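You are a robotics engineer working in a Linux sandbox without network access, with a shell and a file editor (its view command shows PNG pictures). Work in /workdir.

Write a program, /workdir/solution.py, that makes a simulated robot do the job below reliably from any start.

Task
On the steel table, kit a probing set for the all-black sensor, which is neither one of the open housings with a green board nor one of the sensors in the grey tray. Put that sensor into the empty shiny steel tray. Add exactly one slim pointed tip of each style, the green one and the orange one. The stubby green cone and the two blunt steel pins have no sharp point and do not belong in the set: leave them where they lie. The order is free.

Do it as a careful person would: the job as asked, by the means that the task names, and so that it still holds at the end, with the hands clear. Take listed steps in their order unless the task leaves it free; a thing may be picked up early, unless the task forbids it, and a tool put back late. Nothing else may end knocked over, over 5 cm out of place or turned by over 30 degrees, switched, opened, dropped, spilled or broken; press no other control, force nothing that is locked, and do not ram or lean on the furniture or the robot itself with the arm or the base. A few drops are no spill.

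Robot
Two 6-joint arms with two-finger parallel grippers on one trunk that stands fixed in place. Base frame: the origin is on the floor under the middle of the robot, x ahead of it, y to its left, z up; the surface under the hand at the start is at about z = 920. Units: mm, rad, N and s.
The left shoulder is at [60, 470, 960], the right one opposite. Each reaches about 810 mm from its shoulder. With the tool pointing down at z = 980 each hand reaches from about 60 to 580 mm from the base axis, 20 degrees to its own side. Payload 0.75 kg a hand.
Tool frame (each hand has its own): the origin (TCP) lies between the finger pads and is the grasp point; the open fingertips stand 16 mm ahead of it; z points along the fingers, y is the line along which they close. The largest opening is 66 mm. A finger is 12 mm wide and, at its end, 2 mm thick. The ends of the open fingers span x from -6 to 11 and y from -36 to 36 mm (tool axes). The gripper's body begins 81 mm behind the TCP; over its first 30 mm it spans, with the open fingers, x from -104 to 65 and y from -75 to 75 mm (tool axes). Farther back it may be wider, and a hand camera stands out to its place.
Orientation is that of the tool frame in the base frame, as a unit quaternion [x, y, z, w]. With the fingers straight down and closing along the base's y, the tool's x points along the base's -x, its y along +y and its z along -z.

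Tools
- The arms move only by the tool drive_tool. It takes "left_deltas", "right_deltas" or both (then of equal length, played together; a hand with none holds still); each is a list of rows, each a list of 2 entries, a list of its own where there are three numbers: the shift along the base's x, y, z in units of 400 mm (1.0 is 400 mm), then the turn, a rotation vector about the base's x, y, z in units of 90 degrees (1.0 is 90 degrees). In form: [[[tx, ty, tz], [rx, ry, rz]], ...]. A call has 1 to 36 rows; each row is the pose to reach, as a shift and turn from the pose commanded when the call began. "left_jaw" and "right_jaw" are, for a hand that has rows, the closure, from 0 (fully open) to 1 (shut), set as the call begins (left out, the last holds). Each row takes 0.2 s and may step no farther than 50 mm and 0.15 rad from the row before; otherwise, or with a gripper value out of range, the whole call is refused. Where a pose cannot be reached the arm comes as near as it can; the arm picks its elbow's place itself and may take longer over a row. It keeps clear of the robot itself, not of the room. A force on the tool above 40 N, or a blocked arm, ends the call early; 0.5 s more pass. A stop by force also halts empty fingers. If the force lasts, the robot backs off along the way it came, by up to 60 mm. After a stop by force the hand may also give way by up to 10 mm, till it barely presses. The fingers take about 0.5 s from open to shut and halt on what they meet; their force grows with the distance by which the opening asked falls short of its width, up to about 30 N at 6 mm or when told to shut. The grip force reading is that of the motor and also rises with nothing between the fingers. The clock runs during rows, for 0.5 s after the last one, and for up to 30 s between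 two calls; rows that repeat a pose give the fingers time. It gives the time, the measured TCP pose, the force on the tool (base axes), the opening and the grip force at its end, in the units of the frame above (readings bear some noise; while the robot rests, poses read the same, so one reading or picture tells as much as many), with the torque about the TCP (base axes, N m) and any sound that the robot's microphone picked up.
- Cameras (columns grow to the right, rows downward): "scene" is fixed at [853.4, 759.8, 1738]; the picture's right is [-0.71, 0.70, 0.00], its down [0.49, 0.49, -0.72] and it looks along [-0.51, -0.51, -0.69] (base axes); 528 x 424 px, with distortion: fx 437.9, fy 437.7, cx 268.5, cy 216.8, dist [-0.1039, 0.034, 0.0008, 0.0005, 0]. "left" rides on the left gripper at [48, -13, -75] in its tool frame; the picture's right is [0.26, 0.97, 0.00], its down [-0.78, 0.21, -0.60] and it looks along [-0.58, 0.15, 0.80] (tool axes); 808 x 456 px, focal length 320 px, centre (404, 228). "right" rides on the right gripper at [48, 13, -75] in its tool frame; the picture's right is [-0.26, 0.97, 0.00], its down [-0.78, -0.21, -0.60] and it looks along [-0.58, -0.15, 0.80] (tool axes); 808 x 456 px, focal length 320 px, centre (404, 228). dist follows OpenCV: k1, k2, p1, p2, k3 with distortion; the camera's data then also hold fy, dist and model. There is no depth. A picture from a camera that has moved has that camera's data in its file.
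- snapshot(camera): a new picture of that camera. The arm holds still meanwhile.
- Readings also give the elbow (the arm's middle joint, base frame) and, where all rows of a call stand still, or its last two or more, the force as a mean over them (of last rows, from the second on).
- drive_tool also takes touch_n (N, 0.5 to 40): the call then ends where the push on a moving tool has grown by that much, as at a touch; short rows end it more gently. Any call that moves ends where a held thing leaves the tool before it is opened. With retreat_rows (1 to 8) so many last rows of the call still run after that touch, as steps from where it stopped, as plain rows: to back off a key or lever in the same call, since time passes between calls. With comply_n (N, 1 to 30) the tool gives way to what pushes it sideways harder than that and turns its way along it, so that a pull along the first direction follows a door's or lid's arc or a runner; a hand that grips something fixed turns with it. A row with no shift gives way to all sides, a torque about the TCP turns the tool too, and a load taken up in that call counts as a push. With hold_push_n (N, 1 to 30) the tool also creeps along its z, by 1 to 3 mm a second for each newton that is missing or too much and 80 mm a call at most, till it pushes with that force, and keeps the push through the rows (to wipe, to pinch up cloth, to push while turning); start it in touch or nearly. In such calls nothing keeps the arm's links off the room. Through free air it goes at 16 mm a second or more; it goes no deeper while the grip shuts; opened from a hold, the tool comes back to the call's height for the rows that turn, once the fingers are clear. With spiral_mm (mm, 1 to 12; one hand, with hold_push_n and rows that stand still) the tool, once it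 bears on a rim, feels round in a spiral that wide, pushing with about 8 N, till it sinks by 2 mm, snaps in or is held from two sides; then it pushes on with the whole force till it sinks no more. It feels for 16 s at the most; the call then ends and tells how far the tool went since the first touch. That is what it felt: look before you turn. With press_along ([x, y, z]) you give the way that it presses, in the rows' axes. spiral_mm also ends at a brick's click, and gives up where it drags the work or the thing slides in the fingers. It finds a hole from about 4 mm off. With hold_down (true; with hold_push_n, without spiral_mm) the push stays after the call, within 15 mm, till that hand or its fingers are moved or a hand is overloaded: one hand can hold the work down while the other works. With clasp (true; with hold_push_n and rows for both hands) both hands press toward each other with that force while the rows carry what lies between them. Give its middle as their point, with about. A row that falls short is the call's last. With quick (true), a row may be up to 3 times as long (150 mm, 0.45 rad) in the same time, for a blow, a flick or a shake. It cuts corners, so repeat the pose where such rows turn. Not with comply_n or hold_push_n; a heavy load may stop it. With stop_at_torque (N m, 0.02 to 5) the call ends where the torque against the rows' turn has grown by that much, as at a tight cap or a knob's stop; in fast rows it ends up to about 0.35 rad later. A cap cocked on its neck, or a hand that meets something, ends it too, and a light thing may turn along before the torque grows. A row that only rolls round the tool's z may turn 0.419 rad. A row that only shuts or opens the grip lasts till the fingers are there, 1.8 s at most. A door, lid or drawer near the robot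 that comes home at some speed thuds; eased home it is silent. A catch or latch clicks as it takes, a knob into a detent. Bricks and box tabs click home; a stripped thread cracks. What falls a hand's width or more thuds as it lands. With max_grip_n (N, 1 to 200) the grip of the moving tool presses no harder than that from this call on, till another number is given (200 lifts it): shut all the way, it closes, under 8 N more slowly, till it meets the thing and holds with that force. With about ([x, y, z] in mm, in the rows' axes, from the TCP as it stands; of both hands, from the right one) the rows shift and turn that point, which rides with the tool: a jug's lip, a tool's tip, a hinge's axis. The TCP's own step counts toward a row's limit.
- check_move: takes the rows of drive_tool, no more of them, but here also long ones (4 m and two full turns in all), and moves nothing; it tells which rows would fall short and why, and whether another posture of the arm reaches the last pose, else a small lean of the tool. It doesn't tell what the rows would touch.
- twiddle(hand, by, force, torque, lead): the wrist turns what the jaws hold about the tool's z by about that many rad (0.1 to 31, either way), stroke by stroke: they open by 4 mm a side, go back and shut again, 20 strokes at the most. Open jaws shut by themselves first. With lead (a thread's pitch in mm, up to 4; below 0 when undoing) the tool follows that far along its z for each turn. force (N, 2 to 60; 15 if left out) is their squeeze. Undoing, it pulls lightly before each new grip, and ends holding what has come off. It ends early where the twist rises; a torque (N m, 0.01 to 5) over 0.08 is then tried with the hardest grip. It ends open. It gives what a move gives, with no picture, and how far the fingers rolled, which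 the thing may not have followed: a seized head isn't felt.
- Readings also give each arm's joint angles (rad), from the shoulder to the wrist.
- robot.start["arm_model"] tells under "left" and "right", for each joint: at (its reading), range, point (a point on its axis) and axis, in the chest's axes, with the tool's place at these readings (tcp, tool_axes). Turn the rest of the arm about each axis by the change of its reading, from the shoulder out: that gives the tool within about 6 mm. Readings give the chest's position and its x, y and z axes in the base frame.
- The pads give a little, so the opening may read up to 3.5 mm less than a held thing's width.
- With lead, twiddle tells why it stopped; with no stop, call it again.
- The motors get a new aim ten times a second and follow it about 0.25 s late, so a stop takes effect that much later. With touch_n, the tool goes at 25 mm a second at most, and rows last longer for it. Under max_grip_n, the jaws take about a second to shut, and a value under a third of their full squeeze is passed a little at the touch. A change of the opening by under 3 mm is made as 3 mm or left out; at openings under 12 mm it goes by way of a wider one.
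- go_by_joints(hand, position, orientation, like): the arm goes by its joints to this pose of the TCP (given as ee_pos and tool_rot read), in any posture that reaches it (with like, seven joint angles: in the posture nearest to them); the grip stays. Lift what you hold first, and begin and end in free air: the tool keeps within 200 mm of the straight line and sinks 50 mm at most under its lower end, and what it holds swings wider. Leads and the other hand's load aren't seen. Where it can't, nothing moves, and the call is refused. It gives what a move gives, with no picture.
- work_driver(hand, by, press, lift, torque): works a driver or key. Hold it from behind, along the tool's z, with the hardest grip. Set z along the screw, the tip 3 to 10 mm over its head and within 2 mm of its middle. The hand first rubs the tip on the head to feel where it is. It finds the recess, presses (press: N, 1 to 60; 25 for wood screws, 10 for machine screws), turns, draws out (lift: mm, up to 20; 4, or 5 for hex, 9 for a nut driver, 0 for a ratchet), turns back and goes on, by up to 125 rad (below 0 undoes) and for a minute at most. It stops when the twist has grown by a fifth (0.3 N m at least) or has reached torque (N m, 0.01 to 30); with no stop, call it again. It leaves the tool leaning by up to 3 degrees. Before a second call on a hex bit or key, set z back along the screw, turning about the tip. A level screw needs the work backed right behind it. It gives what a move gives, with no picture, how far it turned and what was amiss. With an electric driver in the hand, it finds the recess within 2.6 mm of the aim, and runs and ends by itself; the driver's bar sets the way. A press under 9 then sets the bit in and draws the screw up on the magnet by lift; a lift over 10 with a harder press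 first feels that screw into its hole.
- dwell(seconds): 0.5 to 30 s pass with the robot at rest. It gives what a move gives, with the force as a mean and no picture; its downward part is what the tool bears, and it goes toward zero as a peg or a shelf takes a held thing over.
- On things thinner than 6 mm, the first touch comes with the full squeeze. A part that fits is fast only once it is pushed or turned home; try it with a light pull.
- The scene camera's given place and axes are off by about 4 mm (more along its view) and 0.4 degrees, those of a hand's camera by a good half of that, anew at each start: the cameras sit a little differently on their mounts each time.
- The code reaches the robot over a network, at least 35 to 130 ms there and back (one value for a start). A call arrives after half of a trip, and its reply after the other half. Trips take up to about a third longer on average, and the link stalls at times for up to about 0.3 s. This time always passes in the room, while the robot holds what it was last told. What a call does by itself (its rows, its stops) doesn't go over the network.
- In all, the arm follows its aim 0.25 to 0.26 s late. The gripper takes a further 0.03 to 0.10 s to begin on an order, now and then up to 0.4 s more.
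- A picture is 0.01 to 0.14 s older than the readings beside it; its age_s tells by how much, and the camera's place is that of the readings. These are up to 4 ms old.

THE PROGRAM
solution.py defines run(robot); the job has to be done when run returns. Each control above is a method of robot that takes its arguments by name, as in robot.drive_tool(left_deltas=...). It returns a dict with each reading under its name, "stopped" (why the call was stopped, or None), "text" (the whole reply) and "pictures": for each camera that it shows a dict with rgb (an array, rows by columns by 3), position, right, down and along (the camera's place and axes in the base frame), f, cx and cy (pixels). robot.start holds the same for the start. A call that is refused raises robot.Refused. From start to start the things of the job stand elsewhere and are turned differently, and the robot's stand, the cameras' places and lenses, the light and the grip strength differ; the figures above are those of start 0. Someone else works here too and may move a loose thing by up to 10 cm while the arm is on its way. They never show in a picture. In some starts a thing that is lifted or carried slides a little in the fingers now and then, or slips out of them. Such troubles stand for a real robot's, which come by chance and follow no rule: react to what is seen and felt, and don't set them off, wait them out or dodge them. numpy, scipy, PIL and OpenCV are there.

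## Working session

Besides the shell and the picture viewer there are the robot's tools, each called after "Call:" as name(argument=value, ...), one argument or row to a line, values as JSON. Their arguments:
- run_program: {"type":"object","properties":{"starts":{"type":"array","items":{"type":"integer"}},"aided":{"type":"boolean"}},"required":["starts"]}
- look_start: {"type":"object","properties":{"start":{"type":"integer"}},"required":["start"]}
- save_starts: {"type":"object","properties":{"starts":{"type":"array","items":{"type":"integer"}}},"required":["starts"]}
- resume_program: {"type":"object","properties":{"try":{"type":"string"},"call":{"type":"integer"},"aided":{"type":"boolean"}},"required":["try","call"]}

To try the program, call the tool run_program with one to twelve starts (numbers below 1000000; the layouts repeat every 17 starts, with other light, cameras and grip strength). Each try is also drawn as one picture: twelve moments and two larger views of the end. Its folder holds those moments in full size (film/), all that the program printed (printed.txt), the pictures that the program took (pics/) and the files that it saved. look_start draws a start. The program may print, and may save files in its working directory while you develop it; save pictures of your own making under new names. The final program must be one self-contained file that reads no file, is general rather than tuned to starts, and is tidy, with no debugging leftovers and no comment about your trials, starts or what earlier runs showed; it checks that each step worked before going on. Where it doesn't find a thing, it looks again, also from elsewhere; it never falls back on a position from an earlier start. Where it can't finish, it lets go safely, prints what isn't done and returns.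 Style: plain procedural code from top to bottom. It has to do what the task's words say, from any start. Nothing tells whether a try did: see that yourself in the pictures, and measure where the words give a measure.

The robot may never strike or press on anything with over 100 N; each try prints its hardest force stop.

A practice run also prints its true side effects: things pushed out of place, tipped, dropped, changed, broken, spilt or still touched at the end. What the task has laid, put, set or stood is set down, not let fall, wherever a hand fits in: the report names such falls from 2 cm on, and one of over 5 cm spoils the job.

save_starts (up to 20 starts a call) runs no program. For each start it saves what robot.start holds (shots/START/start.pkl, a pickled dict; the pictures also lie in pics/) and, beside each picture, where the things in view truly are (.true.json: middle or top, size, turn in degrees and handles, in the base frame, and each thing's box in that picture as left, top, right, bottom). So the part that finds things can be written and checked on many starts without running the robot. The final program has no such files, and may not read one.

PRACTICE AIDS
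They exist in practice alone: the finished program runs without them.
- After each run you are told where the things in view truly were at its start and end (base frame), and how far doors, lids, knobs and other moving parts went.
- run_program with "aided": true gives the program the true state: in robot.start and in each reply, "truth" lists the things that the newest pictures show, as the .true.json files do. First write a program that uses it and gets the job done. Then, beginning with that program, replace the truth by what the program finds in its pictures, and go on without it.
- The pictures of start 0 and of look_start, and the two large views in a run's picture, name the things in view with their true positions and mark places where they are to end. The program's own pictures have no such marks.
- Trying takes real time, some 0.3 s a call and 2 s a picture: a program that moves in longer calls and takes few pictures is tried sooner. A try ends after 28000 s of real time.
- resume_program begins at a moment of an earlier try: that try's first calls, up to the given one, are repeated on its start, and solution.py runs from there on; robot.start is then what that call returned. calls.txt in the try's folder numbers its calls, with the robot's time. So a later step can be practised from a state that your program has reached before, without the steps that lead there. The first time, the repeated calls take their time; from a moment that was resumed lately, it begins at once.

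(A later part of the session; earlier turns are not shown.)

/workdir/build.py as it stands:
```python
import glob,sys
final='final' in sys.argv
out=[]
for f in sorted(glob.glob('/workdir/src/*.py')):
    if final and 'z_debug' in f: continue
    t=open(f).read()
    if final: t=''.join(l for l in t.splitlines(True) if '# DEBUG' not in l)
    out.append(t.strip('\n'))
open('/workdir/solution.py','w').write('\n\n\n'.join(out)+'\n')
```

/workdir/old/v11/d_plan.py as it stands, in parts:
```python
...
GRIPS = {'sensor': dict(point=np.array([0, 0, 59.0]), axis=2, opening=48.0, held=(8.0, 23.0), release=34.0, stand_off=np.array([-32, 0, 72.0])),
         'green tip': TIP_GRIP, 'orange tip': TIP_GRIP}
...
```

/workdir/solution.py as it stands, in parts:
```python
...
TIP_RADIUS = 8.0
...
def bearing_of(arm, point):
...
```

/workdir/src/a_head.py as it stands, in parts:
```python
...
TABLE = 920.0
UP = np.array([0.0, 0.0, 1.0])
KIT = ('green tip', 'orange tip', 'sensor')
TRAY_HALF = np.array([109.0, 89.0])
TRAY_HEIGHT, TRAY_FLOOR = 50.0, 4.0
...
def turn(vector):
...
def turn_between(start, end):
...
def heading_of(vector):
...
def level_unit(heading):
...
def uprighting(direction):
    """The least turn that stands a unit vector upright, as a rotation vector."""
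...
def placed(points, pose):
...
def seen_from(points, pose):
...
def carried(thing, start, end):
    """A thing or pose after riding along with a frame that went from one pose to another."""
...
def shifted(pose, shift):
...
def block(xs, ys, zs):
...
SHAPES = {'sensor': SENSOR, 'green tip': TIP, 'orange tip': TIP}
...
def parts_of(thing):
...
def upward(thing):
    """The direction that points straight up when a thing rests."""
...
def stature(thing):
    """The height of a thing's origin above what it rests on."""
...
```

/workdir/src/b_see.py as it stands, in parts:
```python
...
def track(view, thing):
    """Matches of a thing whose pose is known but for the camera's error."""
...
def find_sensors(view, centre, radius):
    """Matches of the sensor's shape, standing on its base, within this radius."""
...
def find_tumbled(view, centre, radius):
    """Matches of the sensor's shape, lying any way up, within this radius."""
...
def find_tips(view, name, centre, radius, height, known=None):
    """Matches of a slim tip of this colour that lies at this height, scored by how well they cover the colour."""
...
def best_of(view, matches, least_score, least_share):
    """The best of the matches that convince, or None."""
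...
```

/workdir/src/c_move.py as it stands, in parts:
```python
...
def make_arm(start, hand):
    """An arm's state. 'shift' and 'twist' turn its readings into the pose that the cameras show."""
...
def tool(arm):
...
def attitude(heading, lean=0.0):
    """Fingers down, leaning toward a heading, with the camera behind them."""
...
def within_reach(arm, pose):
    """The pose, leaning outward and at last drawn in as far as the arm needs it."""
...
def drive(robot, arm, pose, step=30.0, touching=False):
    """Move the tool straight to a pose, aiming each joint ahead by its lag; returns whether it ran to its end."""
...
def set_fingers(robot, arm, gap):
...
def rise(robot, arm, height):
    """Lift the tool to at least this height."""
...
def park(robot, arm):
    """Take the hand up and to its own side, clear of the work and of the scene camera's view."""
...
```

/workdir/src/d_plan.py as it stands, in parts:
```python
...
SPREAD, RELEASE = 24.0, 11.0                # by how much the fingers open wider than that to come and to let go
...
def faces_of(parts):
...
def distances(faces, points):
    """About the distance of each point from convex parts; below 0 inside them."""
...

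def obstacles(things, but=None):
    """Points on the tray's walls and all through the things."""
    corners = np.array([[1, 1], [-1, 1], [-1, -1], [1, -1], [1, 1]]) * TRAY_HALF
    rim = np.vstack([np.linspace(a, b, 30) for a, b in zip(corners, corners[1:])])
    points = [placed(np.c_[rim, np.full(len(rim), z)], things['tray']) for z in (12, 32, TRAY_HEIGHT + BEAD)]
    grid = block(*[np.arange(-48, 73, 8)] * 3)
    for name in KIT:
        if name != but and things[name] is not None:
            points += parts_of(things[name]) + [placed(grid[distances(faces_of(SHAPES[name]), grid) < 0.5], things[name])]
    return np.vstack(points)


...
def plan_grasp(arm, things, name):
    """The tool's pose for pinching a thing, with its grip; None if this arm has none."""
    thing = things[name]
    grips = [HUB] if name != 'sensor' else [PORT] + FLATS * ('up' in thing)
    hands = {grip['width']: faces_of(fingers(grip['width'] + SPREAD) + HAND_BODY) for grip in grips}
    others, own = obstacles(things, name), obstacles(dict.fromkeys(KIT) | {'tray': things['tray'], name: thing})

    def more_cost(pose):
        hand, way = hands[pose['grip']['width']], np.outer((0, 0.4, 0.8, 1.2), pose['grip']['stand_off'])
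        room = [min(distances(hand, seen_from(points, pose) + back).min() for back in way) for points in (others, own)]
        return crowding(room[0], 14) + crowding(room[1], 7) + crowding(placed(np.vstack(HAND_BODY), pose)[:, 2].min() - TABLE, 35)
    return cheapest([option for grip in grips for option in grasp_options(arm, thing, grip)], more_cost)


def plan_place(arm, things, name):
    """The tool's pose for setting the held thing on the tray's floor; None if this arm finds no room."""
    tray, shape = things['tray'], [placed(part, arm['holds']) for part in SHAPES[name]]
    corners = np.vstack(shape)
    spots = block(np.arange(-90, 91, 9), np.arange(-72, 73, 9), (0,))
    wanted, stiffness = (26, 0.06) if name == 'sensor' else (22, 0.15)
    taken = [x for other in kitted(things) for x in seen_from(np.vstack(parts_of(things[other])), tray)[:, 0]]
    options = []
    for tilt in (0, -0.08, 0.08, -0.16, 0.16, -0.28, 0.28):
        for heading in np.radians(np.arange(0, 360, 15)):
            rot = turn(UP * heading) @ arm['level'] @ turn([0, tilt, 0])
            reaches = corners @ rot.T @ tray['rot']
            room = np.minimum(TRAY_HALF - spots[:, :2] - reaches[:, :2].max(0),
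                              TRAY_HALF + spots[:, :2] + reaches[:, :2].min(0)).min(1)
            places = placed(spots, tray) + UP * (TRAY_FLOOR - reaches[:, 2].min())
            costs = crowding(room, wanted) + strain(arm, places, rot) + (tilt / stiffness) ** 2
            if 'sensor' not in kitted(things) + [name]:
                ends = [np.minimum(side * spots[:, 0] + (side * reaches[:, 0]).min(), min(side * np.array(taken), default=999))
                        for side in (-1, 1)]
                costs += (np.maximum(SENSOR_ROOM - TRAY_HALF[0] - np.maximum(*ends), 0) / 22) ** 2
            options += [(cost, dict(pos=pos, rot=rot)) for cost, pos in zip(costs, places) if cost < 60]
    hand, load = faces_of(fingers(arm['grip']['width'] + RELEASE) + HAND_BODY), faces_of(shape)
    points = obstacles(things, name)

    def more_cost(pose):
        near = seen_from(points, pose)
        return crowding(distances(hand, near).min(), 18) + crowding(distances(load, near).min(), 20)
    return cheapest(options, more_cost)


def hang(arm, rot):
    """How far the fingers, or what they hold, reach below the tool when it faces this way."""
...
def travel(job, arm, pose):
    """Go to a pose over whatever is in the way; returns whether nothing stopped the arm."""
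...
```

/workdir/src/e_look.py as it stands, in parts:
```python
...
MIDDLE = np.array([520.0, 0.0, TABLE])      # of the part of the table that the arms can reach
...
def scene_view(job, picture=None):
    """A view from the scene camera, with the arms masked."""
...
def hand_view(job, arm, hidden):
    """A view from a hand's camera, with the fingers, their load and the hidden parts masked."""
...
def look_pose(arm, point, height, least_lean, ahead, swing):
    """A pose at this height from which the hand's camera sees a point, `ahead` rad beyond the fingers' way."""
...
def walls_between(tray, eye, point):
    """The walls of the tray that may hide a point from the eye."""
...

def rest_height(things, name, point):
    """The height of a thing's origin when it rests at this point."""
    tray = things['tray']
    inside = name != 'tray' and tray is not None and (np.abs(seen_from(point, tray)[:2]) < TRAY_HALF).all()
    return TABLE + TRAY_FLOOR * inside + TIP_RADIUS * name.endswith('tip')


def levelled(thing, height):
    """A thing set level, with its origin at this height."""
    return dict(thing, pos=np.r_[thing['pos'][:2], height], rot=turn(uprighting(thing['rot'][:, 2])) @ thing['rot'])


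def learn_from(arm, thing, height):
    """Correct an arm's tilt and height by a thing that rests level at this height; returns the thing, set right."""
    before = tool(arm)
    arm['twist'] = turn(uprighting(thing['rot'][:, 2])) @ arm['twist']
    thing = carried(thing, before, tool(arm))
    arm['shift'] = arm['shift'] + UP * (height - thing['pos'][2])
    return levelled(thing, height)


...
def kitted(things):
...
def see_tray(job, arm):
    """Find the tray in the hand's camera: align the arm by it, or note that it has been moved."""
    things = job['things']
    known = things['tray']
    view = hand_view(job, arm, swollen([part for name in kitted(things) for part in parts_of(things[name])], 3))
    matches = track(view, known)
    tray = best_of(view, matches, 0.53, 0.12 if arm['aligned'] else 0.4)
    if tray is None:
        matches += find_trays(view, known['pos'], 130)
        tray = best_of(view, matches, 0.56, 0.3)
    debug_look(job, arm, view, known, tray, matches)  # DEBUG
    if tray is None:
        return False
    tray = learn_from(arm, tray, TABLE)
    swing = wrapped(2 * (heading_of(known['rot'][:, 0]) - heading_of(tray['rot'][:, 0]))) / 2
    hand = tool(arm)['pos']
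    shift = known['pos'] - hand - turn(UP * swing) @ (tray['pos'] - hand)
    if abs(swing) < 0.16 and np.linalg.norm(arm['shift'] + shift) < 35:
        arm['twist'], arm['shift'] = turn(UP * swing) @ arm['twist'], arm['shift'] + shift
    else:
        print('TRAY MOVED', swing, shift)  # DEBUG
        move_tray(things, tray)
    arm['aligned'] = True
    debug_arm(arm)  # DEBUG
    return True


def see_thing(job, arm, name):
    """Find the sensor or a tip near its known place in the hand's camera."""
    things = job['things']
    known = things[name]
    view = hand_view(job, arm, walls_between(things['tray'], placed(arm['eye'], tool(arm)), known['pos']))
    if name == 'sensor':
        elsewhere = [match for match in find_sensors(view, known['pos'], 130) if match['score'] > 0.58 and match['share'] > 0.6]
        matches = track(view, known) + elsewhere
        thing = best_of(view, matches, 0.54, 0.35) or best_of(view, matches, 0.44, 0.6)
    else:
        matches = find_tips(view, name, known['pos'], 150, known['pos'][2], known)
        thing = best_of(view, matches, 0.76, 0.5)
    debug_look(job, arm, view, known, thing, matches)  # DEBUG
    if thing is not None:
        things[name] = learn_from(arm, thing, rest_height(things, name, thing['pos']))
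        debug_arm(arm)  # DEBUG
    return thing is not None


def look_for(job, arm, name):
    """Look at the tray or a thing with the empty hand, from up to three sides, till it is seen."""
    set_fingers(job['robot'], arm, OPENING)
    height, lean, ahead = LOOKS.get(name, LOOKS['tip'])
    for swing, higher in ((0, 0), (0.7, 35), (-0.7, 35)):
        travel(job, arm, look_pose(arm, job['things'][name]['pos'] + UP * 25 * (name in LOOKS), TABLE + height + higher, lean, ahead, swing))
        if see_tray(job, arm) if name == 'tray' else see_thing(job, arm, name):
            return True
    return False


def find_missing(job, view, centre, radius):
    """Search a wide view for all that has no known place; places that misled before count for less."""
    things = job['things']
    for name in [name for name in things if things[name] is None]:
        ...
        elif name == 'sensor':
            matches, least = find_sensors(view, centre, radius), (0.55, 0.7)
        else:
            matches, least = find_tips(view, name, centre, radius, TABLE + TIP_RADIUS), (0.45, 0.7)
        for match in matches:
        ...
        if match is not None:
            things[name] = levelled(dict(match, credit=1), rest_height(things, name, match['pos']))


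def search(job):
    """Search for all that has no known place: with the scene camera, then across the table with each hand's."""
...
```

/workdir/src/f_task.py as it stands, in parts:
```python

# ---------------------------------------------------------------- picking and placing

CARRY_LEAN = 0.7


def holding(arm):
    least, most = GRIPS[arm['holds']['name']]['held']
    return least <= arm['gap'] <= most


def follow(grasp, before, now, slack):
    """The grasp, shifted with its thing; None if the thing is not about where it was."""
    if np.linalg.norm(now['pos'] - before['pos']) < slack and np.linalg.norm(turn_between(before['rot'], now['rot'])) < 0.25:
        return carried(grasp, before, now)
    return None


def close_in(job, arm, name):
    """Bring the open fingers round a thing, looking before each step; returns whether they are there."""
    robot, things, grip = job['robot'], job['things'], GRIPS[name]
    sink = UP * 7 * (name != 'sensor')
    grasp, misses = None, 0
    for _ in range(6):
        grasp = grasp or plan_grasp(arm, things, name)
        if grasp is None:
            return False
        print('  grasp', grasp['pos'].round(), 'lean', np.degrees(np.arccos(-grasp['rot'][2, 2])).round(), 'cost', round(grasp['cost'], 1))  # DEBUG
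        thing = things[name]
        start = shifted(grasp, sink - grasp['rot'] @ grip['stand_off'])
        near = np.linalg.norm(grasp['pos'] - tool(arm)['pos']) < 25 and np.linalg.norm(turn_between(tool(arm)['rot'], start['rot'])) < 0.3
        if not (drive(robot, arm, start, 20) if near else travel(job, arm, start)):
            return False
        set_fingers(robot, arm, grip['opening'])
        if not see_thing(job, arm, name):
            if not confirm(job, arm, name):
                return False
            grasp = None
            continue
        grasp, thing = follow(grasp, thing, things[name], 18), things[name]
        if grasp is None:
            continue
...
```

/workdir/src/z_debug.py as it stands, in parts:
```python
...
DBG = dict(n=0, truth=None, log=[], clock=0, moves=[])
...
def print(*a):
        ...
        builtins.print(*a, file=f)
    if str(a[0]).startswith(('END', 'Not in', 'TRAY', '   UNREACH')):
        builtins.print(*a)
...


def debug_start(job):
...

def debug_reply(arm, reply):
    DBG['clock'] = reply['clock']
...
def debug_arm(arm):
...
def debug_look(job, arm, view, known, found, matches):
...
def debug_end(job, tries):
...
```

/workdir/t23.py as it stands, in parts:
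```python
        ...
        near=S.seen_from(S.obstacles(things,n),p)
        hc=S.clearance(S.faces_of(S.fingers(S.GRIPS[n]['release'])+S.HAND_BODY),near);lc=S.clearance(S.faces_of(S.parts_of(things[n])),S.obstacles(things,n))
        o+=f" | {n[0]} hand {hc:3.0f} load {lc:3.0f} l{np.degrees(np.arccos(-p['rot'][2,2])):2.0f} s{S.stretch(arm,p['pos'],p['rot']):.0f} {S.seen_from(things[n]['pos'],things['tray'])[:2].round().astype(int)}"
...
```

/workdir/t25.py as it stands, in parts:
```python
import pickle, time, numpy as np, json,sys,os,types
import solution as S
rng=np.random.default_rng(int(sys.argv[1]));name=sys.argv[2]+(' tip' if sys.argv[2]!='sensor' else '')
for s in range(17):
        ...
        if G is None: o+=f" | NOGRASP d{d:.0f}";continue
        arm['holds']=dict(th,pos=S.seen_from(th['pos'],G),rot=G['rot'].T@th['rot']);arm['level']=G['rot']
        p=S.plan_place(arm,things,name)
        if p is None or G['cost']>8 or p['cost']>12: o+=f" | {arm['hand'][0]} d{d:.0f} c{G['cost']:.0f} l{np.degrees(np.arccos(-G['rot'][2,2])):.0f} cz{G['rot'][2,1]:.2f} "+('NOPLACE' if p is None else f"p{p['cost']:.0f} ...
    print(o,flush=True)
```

```bash
cd /workdir && python - <<'E'
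def sub(f,a,b):
    t=open(f).read();assert t.count(a)==1,(f,a,t.count(a));open(f,'w').write(t.replace(a,b))
f='src/d_plan.py'
sub(f,'''def obstacles(things, but=None):
    """Points on the tray's walls and all through the things."""''','''def cloud(thing):
    """Points all through a thing."""
    grid = block(*[np.arange(-48, 73, 8)] * 3)
    return np.vstack(parts_of(thing) + [placed(grid[distances(faces_of(SHAPES[thing['name']]), grid) < 0.5], thing)])


def obstacles(things, but):
    """Points on the tray's walls and all through the other things."""''')
sub(f,'''    grid = block(*[np.arange(-48, 73, 8)] * 3)
    for name in KIT:
        if name != but and things[name] is not None:
            points += parts_of(things[name]) + [placed(grid[distances(faces_of(SHAPES[name]), grid) < 0.5], things[name])]
    return np.vstack(points)
''','''    return np.vstack(points + [cloud(things[name]) for name in KIT if name != but and things[name] is not None])
''')
sub(f,"obstacles(dict.fromkeys(KIT) | {'tray': things['tray'], name: thing})","cloud(thing)")
f='src/e_look.py'
sub(f,'''def rest_height(things, name, point):
    """The height of a thing's origin when it rests at this point."""
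    tray = things['tray']
    inside = name != 'tray' and tray is not None and (np.abs(seen_from(point, tray)[:2]) < TRAY_HALF).all()
    return TABLE + TRAY_FLOOR * inside + TIP_RADIUS * name.endswith('tip')


def levelled(thing, height):
    """A thing set level, with its origin at this height."""
    return dict(thing, pos=np.r_[thing['pos'][:2], height], rot=turn(uprighting(thing['rot'][:, 2])) @ thing['rot'])


def learn_from(arm, thing, height):
    """Correct an arm's tilt and height by a thing that rests level at this height; returns the thing, set right."""
    before = tool(arm)
    arm['twist'] = turn(uprighting(thing['rot'][:, 2])) @ arm['twist']
    thing = carried(thing, before, tool(arm))
    arm['shift'] = arm['shift'] + UP * (height - thing['pos'][2])
    return levelled(thing, height)
''','''def at_rest(things, thing):
    """A thing set level on the table or on the tray's floor."""
    tray = things['tray']
    inside = thing['name'] != 'tray' and tray is not None and (np.abs(seen_from(thing['pos'], tray)[:2]) < TRAY_HALF).all()
    return dict(thing, pos=np.r_[thing['pos'][:2], TABLE + TRAY_FLOOR * inside + stature(thing)],
                rot=turn(uprighting(upward(thing))) @ thing['rot'])


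def learn_from(arm, things, match):
    """Correct an arm's tilt and height by a resting thing that its camera has seen; returns the thing, set right."""
    before = tool(arm)
    arm['twist'] = turn(uprighting(upward(match))) @ arm['twist']
    match = carried(match, before, tool(arm))
    thing = at_rest(things, match)
    arm['shift'] = arm['shift'] + thing['pos'] - match['pos']
    return thing
''')
sub(f,"tray = best_of(view, matches, 0.53, 0.12 if arm['aligned'] else 0.4)","tray = best_of(view, matches, 0.53, 0.12 if arm['aligned'] else 0.4) or best_of(view, matches, 0.7, 0.07 if arm['aligned'] else 0.3)")
sub(f,"learn_from(arm, tray, TABLE)","learn_from(arm, things, tray)")
sub(f,"np.linalg.norm(arm['shift'] + shift) < 35","np.linalg.norm(arm['shift'] + shift) < 55")
t=open(f).read();i,j=t.index("def see_thing("),t.index("def look_for(")
t=t[:i]+'''def see_thing(job, arm, name, radius=130):
    """Find the sensor or a tip within this radius of its known place in the hand's camera."""
    things = job['things']
    known = things[name]
    view = hand_view(job, arm, walls_between(things['tray'], placed(arm['eye'], tool(arm)), known['pos']))
    if name == 'sensor':
        matches = track(view, known)
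        if radius > 30:
            matches += [match for match in sensor_matches(job, view, known['pos'], radius)
                        if match['score'] > 0.56 and match['share'] > 0.6]
        thing = best_of(view, matches, 0.54, 0.35) or best_of(view, matches, 0.44, 0.6)
    else:
        matches = find_tips(view, name, known['pos'], radius + 20, known['pos'][2], known)
        thing = best_of(view, matches, 0.76, 0.5)
    debug_look(job, arm, view, known, thing, matches)  # DEBUG
    if thing is not None:
        things[name] = learn_from(arm, things, thing)
        debug_arm(arm)  # DEBUG
    return thing is not None


'''+t[j:]
t=t.replace('''def see_thing(''','''def sensor_matches(job, view, centre, radius):
    """Matches of the sensor; once it has slipped from the fingers, it may lie any way up."""
    return find_sensors(view, centre, radius) + (find_tumbled(view, centre, radius) if 'sensor' in job['slipped'] else [])


def see_thing(''')
t=t.replace("matches, least = find_sensors(view, centre, radius), (0.55, 0.7)","matches, least = sensor_matches(job, view, centre, radius), (0.55, 0.7)")
t=t.replace("find_tips(view, name, centre, radius, TABLE + TIP_RADIUS)","find_tips(view, name, centre, radius, TABLE + stature(dict(name=name)))")
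t=t.replace("things[name] = levelled(dict(match, credit=1), rest_height(things, name, match['pos']))","things[name] = at_rest(things, dict(match, credit=1))")
open(f,'w').write(t)

open('src/f_task.py','w').write('''
# ---------------------------------------------------------------- picking and placing

CARRY_LEAN = 0.7
TRIES = 5                                   # for each thing


def holding(arm):
    return arm['holds'] is not None and arm['gap'] > 3


def follow(grasp, before, now, slack):
    """The grasp, shifted with its thing; None if the thing is not about where it was."""
    if np.linalg.norm(now['pos'] - before['pos']) < slack and np.linalg.norm(turn_between(before['rot'], now['rot'])) < 0.25:
        return carried(grasp, before, now)
    return None


def centre_on(job, arm, name, grasp, blind):
    """Bring the open fingers round a thing and correct by its picture there; returns whether they are well placed.

    They stop short of the table first. With `blind` they do without a picture that fails to show the thing.
    """
    robot, things = job['robot'], job['things']
    low = placed(grasp['grip']['point'], things[name])[2] < TABLE + 20
    for slack in (0, 1.5, 3):
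        thing = things[name]
        if not drive(robot, arm, shifted(grasp, UP * 7 * low), 15, touching=True):
            return False
        finer = follow(grasp, thing, things[name], 9) if see_thing(job, arm, name, 15) else None
        if finer is None:
            things[name] = thing
            if not blind:
                return False
        grasp = finer or grasp
        off = seen_from(grasp['pos'] + UP * 7 * low, tool(arm))
        print('  off at grasp', off.round(1), finer is not None)  # DEBUG
        if (np.abs(off) < np.add([4, 8, 6] if low else [2.5, 7, 4], slack)).all():
            return not low or drive(robot, arm, grasp, 10, touching=True)
    return False


def close_in(job, arm, name):
    """Approach a thing in steps, looking before each; returns the grip once the open fingers are round it."""
    robot, things = job['robot'], job['things']
    grasp, blind = None, False
    for _ in range(5):
        thing, grasp = things[name], grasp or plan_grasp(arm, things, name)
        if grasp is None:
            return None
        print('  grasp', grasp['pos'].round(), 'lean', np.degrees(np.arccos(-grasp['rot'][2, 2])).round(), 'cost', round(grasp['cost'], 1), grasp['grip']['point'], grasp['grip']['axis'])  # DEBUG
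        start, hand = shifted(grasp, 5 * UP - grasp['rot'] @ grasp['grip']['stand_off']), tool(arm)
        near = np.linalg.norm(grasp['pos'] - hand['pos']) < 25 and np.linalg.norm(turn_between(hand['rot'], start['rot'])) < 0.3
        if not (drive(robot, arm, start, 20) if near else travel(job, arm, start)):
            return None
        set_fingers(robot, arm, grasp['grip']['width'] + SPREAD)
        if see_thing(job, arm, name):
            grasp = follow(grasp, thing, things[name], 18)
        elif confirm(job, arm, name):
            grasp = None
        else:
            return None
        if grasp is not None:
            thing = things[name]
            if centre_on(job, arm, name, grasp, blind):
                return grasp['grip']
            grasp, blind = follow(grasp, thing, things[name], 18), True
    return None


def pick(job, arm, name):
    """Pinch a thing; returns whether the fingers have closed on it."""
    robot, grip = job['robot'], close_in(job, arm, name)
    if grip is None:
        return False
    set_fingers(robot, arm, 0)
    thing, pose = job['things'][name], tool(arm)
    print('  gripped', name, arm['gap'], seen_from(placed(grip['point'], thing), pose).round(1))  # DEBUG
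    if not -6 < arm['gap'] - grip['width'] < 6:
        set_fingers(robot, arm, grip['width'] + SPREAD)
        return False
    thing = shifted(thing, -pose['rot'][:, 1] * seen_from(placed(grip['point'], thing), pose)[1])
    arm.update(holds=dict(thing, pos=seen_from(thing['pos'], pose), rot=pose['rot'].T @ thing['rot']), grip=grip, source=pose)
    return True


def set_down(job, arm, pose):
    """Lower the held thing till what is under it bears the arm; returns whether that was near the pose."""
    for deeper in (3, 7, 12, 17, 23):
        goal = shifted(pose, -UP * deeper)
        if not drive(job['robot'], arm, goal, 12, touching=True) or tool(arm)['pos'][2] - goal['pos'][2] > 4:
            break
    print('  set down at', (tool(arm)['pos'] - pose['pos']).round(1), deeper, arm['gap'])  # DEBUG
    return tool(arm)['pos'][2] - pose['pos'][2] < 18


def deliver(job, arm):
    """Carry the held thing over the tray and set it down in it; returns whether it got there."""
    things, name = job['things'], arm['holds']['name']
    for attempt, swing in enumerate((0, 0.5, -0.5, 0, 0.25)):
        height = TABLE + max(TRAY_HEIGHT + 28 + hang(arm, attitude(0, CARRY_LEAN)) + 10 * attempt, 115)
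        arrived = travel(job, arm, look_pose(arm, things['tray']['pos'] + UP * 25, height, CARRY_LEAN, 0.3, swing))
        if not holding(arm):
            return False
        if not arrived or not see_tray(job, arm):
            continue
        tray, place = things['tray'], plan_place(arm, things, name)
        if place is None:
            return False
        print('  place', seen_from(place['pos'], tray).round(), 'lean', np.degrees(np.arccos(-place['rot'][2, 2])).round(), 'cost', round(place['cost'], 1))  # DEBUG
        above = within_reach(arm, shifted(place, UP * (TRAY_HEIGHT + 26)))
        arrived = travel(job, arm, above) and (see_tray(job, arm) or attempt > 0) and things['tray'] is tray
        if arrived and np.linalg.norm(tool(arm)['pos'] - above['pos']) > 12:
            arrived = drive(job['robot'], arm, above, 15)
        if arrived and set_down(job, arm, place):
            return True
        if not holding(arm):
            return False
    return False


def put_back(job, arm):
    """Set the held thing down where it was picked up."""
    for _ in range(3):
        travel(job, arm, shifted(arm['source'], UP * 30))
        if not holding(arm) or set_down(job, arm, arm['source']):
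            break


def let_go(job, arm):
    """Note where the thing should now lie, open the fingers a little and lift the hand off."""
    robot, things, held, pose = job['robot'], job['things'], arm['holds'], tool(arm)
    print('  let go', arm['gap'], pose['pos'].round())  # DEBUG
    things[held['name']] = at_rest(things, dict(held, pos=placed(held['pos'], pose), rot=pose['rot'] @ held['rot']))
    set_fingers(robot, arm, arm['grip']['width'] + RELEASE)
    arm['holds'] = None
    rise(robot, arm, max(pose['pos'][2] + 45, TABLE + 95))


def confirm(job, arm, name):
    """Look for the tray or a thing where it is thought to be; forget that place if it is not there."""
    if look_for(job, arm, name):
        return True
    job['misled'][name].append(job['things'][name]['pos'])
    job['things'][name] = None
    return False


def nearest_arm(job, name):
    """The arm that is nearer to a thing, with the other one parked."""
    arm, other = sorted(job['arms'].values(), key=lambda arm: np.linalg.norm(job['things'][name]['pos'] - arm['shoulder']))
    park(job['robot'], other)
    return arm


def undone(job):
    """What is not in the tray, or has fallen in and is still to be set down."""
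    return [name for name in KIT if name not in kitted(job['things']) or name in job['fallen']]


def kit(job, name):
    """One attempt at getting a thing into the tray."""
    arm = nearest_arm(job, name)
    if not (arm['aligned'] or confirm(job, arm, 'tray')) or not confirm(job, arm, name):
        return
    if name not in undone(job) or not pick(job, arm, name):
        return
    debug_picked(job, arm, name)  # DEBUG
    if not deliver(job, arm):
        arm['aligned'] = False
        if holding(arm):
            put_back(job, arm)
    if holding(arm):
        job['fallen'].discard(name)
    else:
        print('SLIPPED', name, tool(arm)['pos'].round())  # DEBUG
        job['fallen'].add(name)
        job['slipped'].add(name)
    let_go(job, arm)
    confirm(job, arm, name)


def kit_all(job):
    """Kit the things in turn; one that gives trouble waits for the others before its last tries."""
    things, tries = job['things'], job['tries']
    while any(tries[name] < TRIES for name in undone(job)):
        name = min(undone(job), key=lambda name: (tries[name] >= TRIES, tries[name] >= 3))
        tries[name] += 1
        print('=== kit', name, tries[name])  # DEBUG
        if things['tray'] is None or things[name] is None:
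            search(job)
        if things['tray'] is not None and things[name] is not None:
            kit(job, name)


def run(robot):
    things = dict.fromkeys(('tray',) + KIT)
    arms = {hand: make_arm(robot.start, hand) for hand in ('left', 'right')}
    job = dict(robot=robot, arms=arms, things=things, misled={name: [] for name in things},
               tries=dict.fromkeys(KIT, 0), fallen=set(), slipped=set())
    debug_start(job)  # DEBUG
    find_missing(job, scene_view(job, robot.start['pictures']['scene']), MIDDLE, 520)
    kit_all(job)
    print('=== check')  # DEBUG
    for name in kitted(things)[::-1]:
        confirm(job, nearest_arm(job, name), name)
    kit_all(job)
    for arm in arms.values():
        park(robot, arm)
    missing = [name for name in KIT if name not in kitted(things)]
    debug_end(job, job['tries'])  # DEBUG
    print('Not seen in the tray: ' + ', '.join(missing) if missing else 'The sensor and both tips lie in the tray.')
''')
sub('src/d_plan.py',"@ arm['level'] @","@ arm['source']['rot'] @")
sub('src/z_debug.py',"def debug_reply(","""def debug_picked(job, arm, name):
    pass


def debug_reply(""")
sub('src/z_debug.py',"('END', 'Not in', 'TRAY', '   UNREACH')","('END', 'Not seen', 'TRAY', '   UNREACH', 'SLIPPED', 'TEST')")
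for f in ('t23.py','t25.py'):
    t=open(f).read()
    t=t.replace("arm['level']=G['rot']","arm['source']=G;arm['grip']=G['grip']").replace("S.GRIPS[n]['release']","G['grip']['width']+S.RELEASE")
    t=t.replace("import solution as S","import solution as S\nS.clearance=lambda f,p:S.distances(f,p).min()")
    open(f,'w').write(t)
E
python build.py; sed -i "s/cz{G\['rot'\]\[2,1\]:.2f} /cz{G['rot'][2,1]:.2f} sk{np.degrees(np.arcsin(G['rot'][:,1]@th['rot'][:,G['grip']['axis']])):.0f} /" t25.py
time (timeout 500 python t25.py 1 sensor 6 > a.out &  timeout 500 python t25.py 1 orange 6 > b.out; wait); cat a.out b.out; python t23.py G
```

```text
 0
 1
 2
 3
 4
 5
 6
 7
 8
 9
10
11
12
13
14
15
16
 0 | r d617 c9 l33 cz-0.02 sk15 p0
 1 | r d593 c9 l10 cz0.18 sk0 p0
 2
 3
 4 | r d659 c9 l38 cz-0.04 sk7 p1
 5 | r d683 c9 l38 cz-0.02 sk7 p3 | r d696 c44 l47 cz0.26 sk29 p5 | r d694 c11 l42 cz-0.05 sk0 p3 | r d654 c13 l38 cz-0.03 sk21 p3
 6
 7
 8 | r d599 c11 l10 cz0.18 sk0 p0 | r d676 c21 l47 cz-0.03 sk25 p0 | r d635 c21 l33 cz0.10 sk31 p0
 9
10
11 | r d637 c16 l24 cz-0.05 sk-16 p2
12 | r d634 c10 l38 cz-0.02 sk14 p1 | r d646 c16 l38 cz-0.02 sk29 p1
13 | r d682 c26 l42 cz-0.10 sk28 p2 | r d685 c9 l38 cz-0.01 sk0 p2 | r d732 c25 l52 cz0.04 sk-24 p2 | r d633 c13 l38 cz-0.04 sk21 p3 | r d684 c10 l42 cz0.04 sk0 p3 | r d677 c46 l33 cz0.25 sk33 p2
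14
15
16
 0 | g hand  19 load  38 l 1 s542 [46 39] | o hand  17 load  16 l 5 s565 [61 -7] | s hand  35 load  22 l33 s497 [-28 -17]
 2 | g hand  22 load  38 l 1 s560 [46 39] | o hand  17 load  19 l 4 s571 [ 65 -18] | s hand  37 load  19 l38 s556 [-37 -16]
 4 | g hand  13 load  32 l 8 s570 [-54 -47] | o hand  16 load  24 l29 s568 [-45  28] | s hand  32 load  23 l42 s445 [39  8]
 5 | g hand   8 load  38 l26 s575 [ 54 -26] | o hand   8 load  15 l42 s575 [44 39] | s hand  36 load  20 l38 s398 [-25  -8]
 8 | g hand  17 load  33 l 4 s561 [ 65 -36] | o hand  16 load  43 l15 s548 [55 27] | s hand  43 load  18 l33 s491 [-27  11]
 9 | g hand  17 load  31 l 1 s555 [-54  48] | o hand  11 load  18 l 4 s566 [-74  -9] | s hand  31 load  19 l33 s568 [35 26]
11 | g hand  13 load  32 l 8 s569 [54 47] | o hand  17 load  27 l19 s562 [ 9 27] | s hand  34 load  17 l33 s539 [-37 -25]
12 | g hand  16 load  41 l15 s563 [-54 -37] | o hand  15 load  28 l19 s564 [ -9 -27] | s hand  41 load  13 l33 s573 [38 19]
13 | g hand  12 load  37 l19 s572 [54 27] | o hand   8 load  19 l33 s560 [18 25] | s hand  42 load  18 l33 s523 [-38 -10]
14 | g hand  23 load  23 l 1 s555 [52 -2] | o hand  18 load  17 l 1 s556 [37 33] | s hand  38 load  18 l38 s562 [-35  11]
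15 | g hand  16 load  42 l15 s579 [-54 -37] | o hand   6 load  18 l26 s564 [-18 -26] | s hand  44 load  15 l33 s577 [38 18]
[ 6.  8.  8.  8. 11. 12. 13. 13. 13. 15. 15. 16.]
real	1m1.442s
user	1m26.545s
sys	0m0.364s
```

```bash
cd /workdir && python - <<'E'
def sub(f,a,b):
    t=open(f).read();assert t.count(a)==1,(f,a,t.count(a));open(f,'w').write(t.replace(a,b))
sub('src/z_debug.py',"""def debug_picked(job, arm, name):
    pass
""","""TEST = ''


def debug_picked(job, arm, name):
    rng = np.random.default_rng(int(abs(job['robot'].start['right_ee_pos'][0] * 1000 + job['robot'].start['left_ee_pos'][1] * 10 + job['robot'].start['pictures']['scene']['rgb'].sum())))
    tray, robot = job['things']['tray'], job['robot']
    if TEST.startswith('drop') and name.startswith(TEST[5:]) and job['tries'][name] == 1 and not DBG.get('dropped'):
        DBG['dropped'] = True
        way = level_unit(heading_of(arm['pos'] - tray['pos']) + rng.uniform(-.2, .9) * (1 if arm['hand'] == 'left' else -1))
        reach = (TRAY_HALF / np.abs(way @ tray['rot'])[:2]).min()
        offset = rng.uniform(-12, 32) if name == 'sensor' else rng.uniform(-70, 30)
        spot = tray['pos'] + way * (reach + offset)
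        rot = attitude(bearing_of(arm, spot) + rng.uniform(-.3, .3), rng.uniform(0.45, 0.7))
        held = placed(np.vstack(parts_of(arm['holds'])).mean(0), dict(pos=np.zeros(3), rot=rot))
        travel(job, arm, dict(pos=np.r_[(spot - held)[:2], TABLE + TRAY_HEIGHT + 28 + hang(arm, rot)], rot=rot))
        print('TEST drop', name, 'offset', round(offset), spot.round())
        set_fingers(robot, arm, 60)
        rise(robot, arm, tool(arm)['pos'][2] + 25)
        set_fingers(robot, arm, 0)
""")
E
sed -i "s/^TEST = .*/TEST = 'drop sensor'/" src/z_debug.py; sed -i "s/^KIT = .*/KIT = ('sensor',)/" src/a_head.py; python build.py; sed -i "s/^KIT = .*/KIT = ('green tip', 'orange tip', 'sensor')/" src/a_head.py; grep -n "^KIT\|^TEST" solution.py
```

```text
16:KIT = ('sensor',)
1266:TEST = 'drop sensor'
```

Call:
run_program(
  starts=[1000,1001,1002,1003,1004,1005,1006,1007],
)

```text
start 1000: the program ran to its end; ended at 440 s after 114 calls; force stops 0; side effects: built tipped; picture: runs/012_start1000/film.png
truly, at the start (base frame, mm): pressure sensor middle [596.0, 168.0, 957.0], turned -66.0 degrees; steel tray middle [390.0, -122.0, 945.0], turned 6.0 degrees; dosing nozzle middle [560.0, -267.0, 927.0], turned 0.0 degrees; dosing nozzle middle [460.0, -267.0, 927.0], turned 0.0 degrees; tumbling cone middle [685.0, -122.0, 932.0], turned -59.0 degrees; eight millimetre gauge pin middle [681.0, -263.0, 925.0], turned 0.0 degrees; nine millimetre gauge pin middle [421.0, 127.0, 926.0], turned 0.0 degrees
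truly, at the end (base frame, mm): pressure sensor middle [392.0, -111.0, 954.0], turned -180.0 degrees; steel tray middle [390.0, -122.0, 945.0], turned 6.0 degrees; dosing nozzle middle [560.0, -267.0, 927.0], turned 0.0 degrees; dosing nozzle middle [460.0, -267.0, 927.0], turned 0.0 degrees; tumbling cone middle [685.0, -122.0, 932.0], turned -59.0 degrees; eight millimetre gauge pin middle [681.0, -263.0, 925.0], turned 0.0 degrees; nine millimetre gauge pin middle [421.0, 127.0, 926.0], turned 0.0 degrees; staked housing middle [640.0, -535.0, 937.0], turned -95.0 degrees; returned sensor middle [640.0, -710.0, 961.0], turned 1.0 degrees
TEST drop sensor offset 2 [442. -16. 920.]
SLIPPED sensor [ 319.   22. 1079.]
END [3] looks 34 clock 439.5 force 32 cpu 206 [[22.0, 29.0]]

start 1001: the program ran to its end; ended at 160 s after 53 calls; force stops 0; side effects: none; picture: runs/012_start1001/film.png
truly, at the start (base frame, mm): pressure sensor middle [619.0, 207.0, 957.0], turned 179.0 degrees; steel tray middle [460.0, 50.0, 945.0], turned 0.0 degrees; dosing nozzle middle [510.0, -117.0, 927.0], turned 0.0 degrees; dosing nozzle middle [410.0, -117.0, 927.0], turned 0.0 degrees; tumbling cone middle [664.0, 99.0, 932.0], turned 119.0 degrees; eight millimetre gauge pin middle [631.0, -113.0, 925.0], turned 0.0 degrees; nine millimetre gauge pin middle [371.0, 277.0, 926.0], turned 0.0 degrees
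truly, at the end (base frame, mm): pressure sensor middle [490.0, 53.0, 961.0], turned 169.0 degrees; steel tray middle [460.0, 48.0, 945.0], turned 0.0 degrees; dosing nozzle middle [510.0, -117.0, 927.0], turned 0.0 degrees; dosing nozzle middle [410.0, -117.0, 927.0], turned 0.0 degrees; tumbling cone middle [664.0, 99.0, 932.0], turned 119.0 degrees; eight millimetre gauge pin middle [631.0, -113.0, 925.0], turned 0.0 degrees; nine millimetre gauge pin middle [371.0, 277.0, 926.0], turned 0.0 degrees; returned sensor middle [590.0, -560.0, 961.0], turned 1.0 degrees; staked housing middle [590.0, -385.0, 937.0], turned -95.0 degrees; returned sensor middle [710.0, -560.0, 961.0], turned 2.0 degrees; incoming tray middle [710.0, -560.0, 930.0], turned 0.0 degrees; staked housing middle [730.0, -415.0, 937.0], turned -94.0 degrees
TEST drop sensor offset 19 [474. 161. 920.]
SLIPPED sensor [ 352.  154. 1070.]
END [2] looks 18 clock 160.2 force 32 cpu 77 [[33.0, 5.0]]

start 1002: the program ran to its end; ended at 385 s after 99 calls; force stops 0; side effects: built tipped; picture: runs/012_start1002/film.png
truly, at the start (base frame, mm): pressure sensor middle [645.0, 291.0, 957.0], turned -123.0 degrees; steel tray middle [366.0, 11.0, 945.0], turned 99.0 degrees; dosing nozzle middle [510.0, -167.0, 927.0], turned 0.0 degrees; dosing nozzle middle [410.0, -167.0, 927.0], turned 0.0 degrees; tumbling cone middle [531.0, -63.0, 932.0], turned -122.0 degrees; eight millimetre gauge pin middle [631.0, -163.0, 925.0], turned 0.0 degrees; nine millimetre gauge pin middle [371.0, 227.0, 926.0], turned 0.0 degrees
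truly, at the end (base frame, mm): pressure sensor middle [377.0, 11.0, 954.0], turned 91.0 degrees; steel tray middle [366.0, 11.0, 945.0], turned 99.0 degrees; dosing nozzle middle [510.0, -167.0, 927.0], turned 0.0 degrees; dosing nozzle middle [410.0, -167.0, 927.0], turned 0.0 degrees; tumbling cone middle [531.0, -63.0, 932.0], turned -122.0 degrees; eight millimetre gauge pin middle [631.0, -163.0, 925.0], turned 0.0 degrees; nine millimetre gauge pin middle [366.0, 231.0, 926.0], turned 4.0 degrees; staked housing middle [590.0, -435.0, 937.0], turned -95.0 degrees; returned sensor middle [590.0, -610.0, 961.0], turned 1.0 degrees; returned sensor middle [710.0, -610.0, 961.0], turned 2.0 degrees; staked housing middle [730.0, -465.0, 937.0], turned -94.0 degrees; incoming tray middle [710.0, -610.0, 930.0], turned 0.0 degrees
TEST drop sensor offset -2 [425. 128. 920.]
SLIPPED sensor [ 293.  129. 1071.]
END [2] looks 28 clock 384.5 force 28 cpu 186 [[-22.0, -9.0]]

start 1003: the program ran to its end; ended at 238 s after 64 calls; force stops 0; side effects: none; picture: runs/012_start1003/film.png
truly, at the start (base frame, mm): pressure sensor middle [656.0, 286.0, 957.0], turned -84.0 degrees; steel tray middle [355.0, 0.0, 945.0], turned 165.0 degrees; dosing nozzle middle [510.0, -167.0, 927.0], turned 0.0 degrees; dosing nozzle middle [410.0, -167.0, 927.0], turned 0.0 degrees; tumbling cone middle [684.0, 46.0, 932.0], turned 23.0 degrees; eight millimetre gauge pin middle [631.0, -163.0, 925.0], turned 0.0 degrees; nine millimetre gauge pin middle [371.0, 227.0, 926.0], turned 0.0 degrees; staked housing middle [590.0, -435.0, 937.0], turned -95.0 degrees
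truly, at the end (base frame, mm): pressure sensor middle [322.0, 8.0, 961.0], turned -153.0 degrees; steel tray middle [355.0, 0.0, 945.0], turned 165.0 degrees; dosing nozzle middle [510.0, -167.0, 927.0], turned 0.0 degrees; dosing nozzle middle [410.0, -167.0, 927.0], turned 0.0 degrees; tumbling cone middle [684.0, 46.0, 932.0], turned 23.0 degrees; eight millimetre gauge pin middle [631.0, -163.0, 925.0], turned 0.0 degrees; nine millimetre gauge pin middle [371.0, 227.0, 926.0], turned 0.0 degrees; staked housing middle [590.0, -435.0, 937.0], turned -95.0 degrees; returned sensor middle [590.0, -610.0, 961.0], turned 1.0 degrees; returned sensor middle [710.0, -610.0, 961.0], turned 2.0 degrees; staked housing middle [730.0, -465.0, 937.0], turned -94.0 degrees; incoming tray middle [710.0, -610.0, 930.0], turned 0.0 degrees
TEST drop sensor offset -1 [440.  60. 920.]
SLIPPED sensor [ 267.  114. 1069.]
END [2] looks 19 clock 237.9 force 34 cpu 141 [[37.0, 2.0]]

start 1004: the program ran to its end; ended at 226 s after 62 calls; force stops 0; side effects: none; picture: runs/012_start1004/film.png
truly, at the start (base frame, mm): pressure sensor middle [623.0, 149.0, 957.0], turned -175.0 degrees; steel tray middle [330.0, -14.0, 945.0], turned -8.0 degrees; dosing nozzle middle [510.0, -217.0, 927.0], turned 0.0 degrees; dosing nozzle middle [410.0, -217.0, 927.0], turned 0.0 degrees; tumbling cone middle [706.0, 11.0, 932.0], turned -169.0 degrees; eight millimetre gauge pin middle [631.0, -213.0, 925.0], turned 0.0 degrees; nine millimetre gauge pin middle [371.0, 177.0, 926.0], turned 0.0 degrees
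truly, at the end (base frame, mm): pressure sensor middle [334.0, -4.0, 961.0], turned 158.0 degrees; steel tray middle [330.0, -14.0, 945.0], turned -9.0 degrees; dosing nozzle middle [510.0, -217.0, 927.0], turned 0.0 degrees; dosing nozzle middle [410.0, -217.0, 927.0], turned 0.0 degrees; tumbling cone middle [706.0, 11.0, 932.0], turned -169.0 degrees; eight millimetre gauge pin middle [631.0, -213.0, 925.0], turned 0.0 degrees; nine millimetre gauge pin middle [371.0, 177.0, 926.0], turned 0.0 degrees; staked housing middle [590.0, -485.0, 937.0], turned -95.0 degrees; returned sensor middle [590.0, -660.0, 961.0], turned 1.0 degrees; staked housing middle [730.0, -515.0, 937.0], turned -94.0 degrees
STOP left stopped in row 7 (left hand): the held thing left the tool; the commanded pose is now the measured one 26.9
TEST drop sensor offset 0 [398.  74. 920.]
SLIPPED sensor [ 247.  122. 1061.]
END [2] looks 21 clock 225.7 force 32 cpu 137 [[-13.0, -8.0]]

start 1005: the program ran to its end; ended at 180 s after 52 calls; force stops 0; side effects: none; picture: runs/012_start1005/film.png
truly, at the start (base frame, mm): pressure sensor middle [663.0, 250.0, 957.0], turned -40.0 degrees; steel tray middle [452.0, -33.0, 945.0], turned -169.0 degrees; dosing nozzle middle [510.0, -217.0, 927.0], turned 0.0 degrees; dosing nozzle middle [410.0, -217.0, 927.0], turned 0.0 degrees; tumbling cone middle [661.0, -81.0, 932.0], turned -144.0 degrees; eight millimetre gauge pin middle [631.0, -213.0, 925.0], turned 0.0 degrees; nine millimetre gauge pin middle [371.0, 177.0, 926.0], turned 0.0 degrees
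truly, at the end (base frame, mm): pressure sensor middle [462.0, -26.0, 961.0], turned -79.0 degrees; steel tray middle [452.0, -33.0, 945.0], turned -169.0 degrees; dosing nozzle middle [510.0, -217.0, 927.0], turned 0.0 degrees; dosing nozzle middle [410.0, -217.0, 927.0], turned 0.0 degrees; tumbling cone middle [661.0, -81.0, 932.0], turned -144.0 degrees; eight millimetre gauge pin middle [631.0, -213.0, 925.0], turned 0.0 degrees; nine millimetre gauge pin middle [371.0, 177.0, 926.0], turned 0.0 degrees; staked housing middle [590.0, -485.0, 937.0], turned -95.0 degrees; returned sensor middle [590.0, -660.0, 961.0], turned 1.0 degrees; staked housing middle [730.0, -515.0, 937.0], turned -94.0 degrees
TEST drop sensor offset 31 [460.  87. 920.]
SLIPPED sensor [ 361.   72. 1068.]
END [2] looks 17 clock 180.3 force 29 cpu 92 [[6.0, 9.0]]

start 1006: the program ran to its end; ended at 325 s after 88 calls; force stops 0; side effects: none; picture: runs/012_start1006/film.png
truly, at the start (base frame, mm): pressure sensor middle [605.0, 283.0, 957.0], turned -83.0 degrees; steel tray middle [345.0, -55.0, 945.0], turned 8.0 degrees; dosing nozzle middle [510.0, -217.0, 927.0], turned 0.0 degrees; dosing nozzle middle [410.0, -217.0, 927.0], turned 0.0 degrees; tumbling cone middle [732.0, -205.0, 932.0], turned -177.0 degrees; eight millimetre gauge pin middle [631.0, -213.0, 925.0], turned 0.0 degrees; nine millimetre gauge pin middle [371.0, 177.0, 926.0], turned 0.0 degrees
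truly, at the end (base frame, mm): pressure sensor middle [343.0, -43.0, 961.0], turned -105.0 degrees; steel tray middle [345.0, -55.0, 945.0], turned 8.0 degrees; dosing nozzle middle [510.0, -217.0, 927.0], turned 0.0 degrees; dosing nozzle middle [410.0, -217.0, 927.0], turned 0.0 degrees; tumbling cone middle [732.0, -205.0, 932.0], turned -177.0 degrees; eight millimetre gauge pin middle [631.0, -213.0, 925.0], turned 0.0 degrees; nine millimetre gauge pin middle [314.0, 217.0, 926.0], turned 136.0 degrees; staked housing middle [590.0, -485.0, 937.0], turned -95.0 degrees; returned sensor middle [590.0, -660.0, 961.0], turned 1.0 degrees; staked housing middle [730.0, -515.0, 937.0], turned -94.0 degrees
TEST drop sensor offset 4 [385.  42. 920.]
SLIPPED sensor [ 264.   72. 1072.]
STOP left stopped in row 7 (left hand): the held thing left the tool; the commanded pose is now the measured one 208.2
SLIPPED sensor [ 361.  138. 1042.]
END [3] looks 28 clock 325.3 force 29 cpu 193 [[4.0, 22.0]]

start 1007: the program ran to its end; ended at 248 s after 63 calls; force stops 0; side effects: none; picture: runs/012_start1007/film.png
truly, at the start (base frame, mm): pressure sensor middle [688.0, 233.0, 957.0], turned 151.0 degrees; steel tray middle [383.0, 69.0, 945.0], turned -12.0 degrees; dosing nozzle middle [560.0, -167.0, 927.0], turned 0.0 degrees; dosing nozzle middle [460.0, -167.0, 927.0], turned 0.0 degrees; tumbling cone middle [684.0, 50.0, 932.0], turned -82.0 degrees; eight millimetre gauge pin middle [681.0, -163.0, 925.0], turned 0.0 degrees; nine millimetre gauge pin middle [421.0, 227.0, 926.0], turned 0.0 degrees
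truly, at the end (base frame, mm): pressure sensor middle [415.0, 75.0, 961.0], turned -162.0 degrees; steel tray middle [383.0, 68.0, 945.0], turned -12.0 degrees; dosing nozzle middle [560.0, -167.0, 927.0], turned 0.0 degrees; dosing nozzle middle [460.0, -167.0, 927.0], turned 0.0 degrees; tumbling cone middle [684.0, 50.0, 932.0], turned -82.0 degrees; eight millimetre gauge pin middle [681.0, -163.0, 925.0], turned 0.0 degrees; nine millimetre gauge pin middle [421.0, 227.0, 926.0], turned 0.0 degrees; staked housing middle [640.0, -435.0, 937.0], turned -95.0 degrees; returned sensor middle [640.0, -610.0, 961.0], turned 1.0 degrees
TEST drop sensor offset 6 [465. 150. 920.]
SLIPPED sensor [ 285.  188. 1078.]
END [3] looks 21 clock 248.2 force 31 cpu 149 [[-39.0, -15.0]]
```

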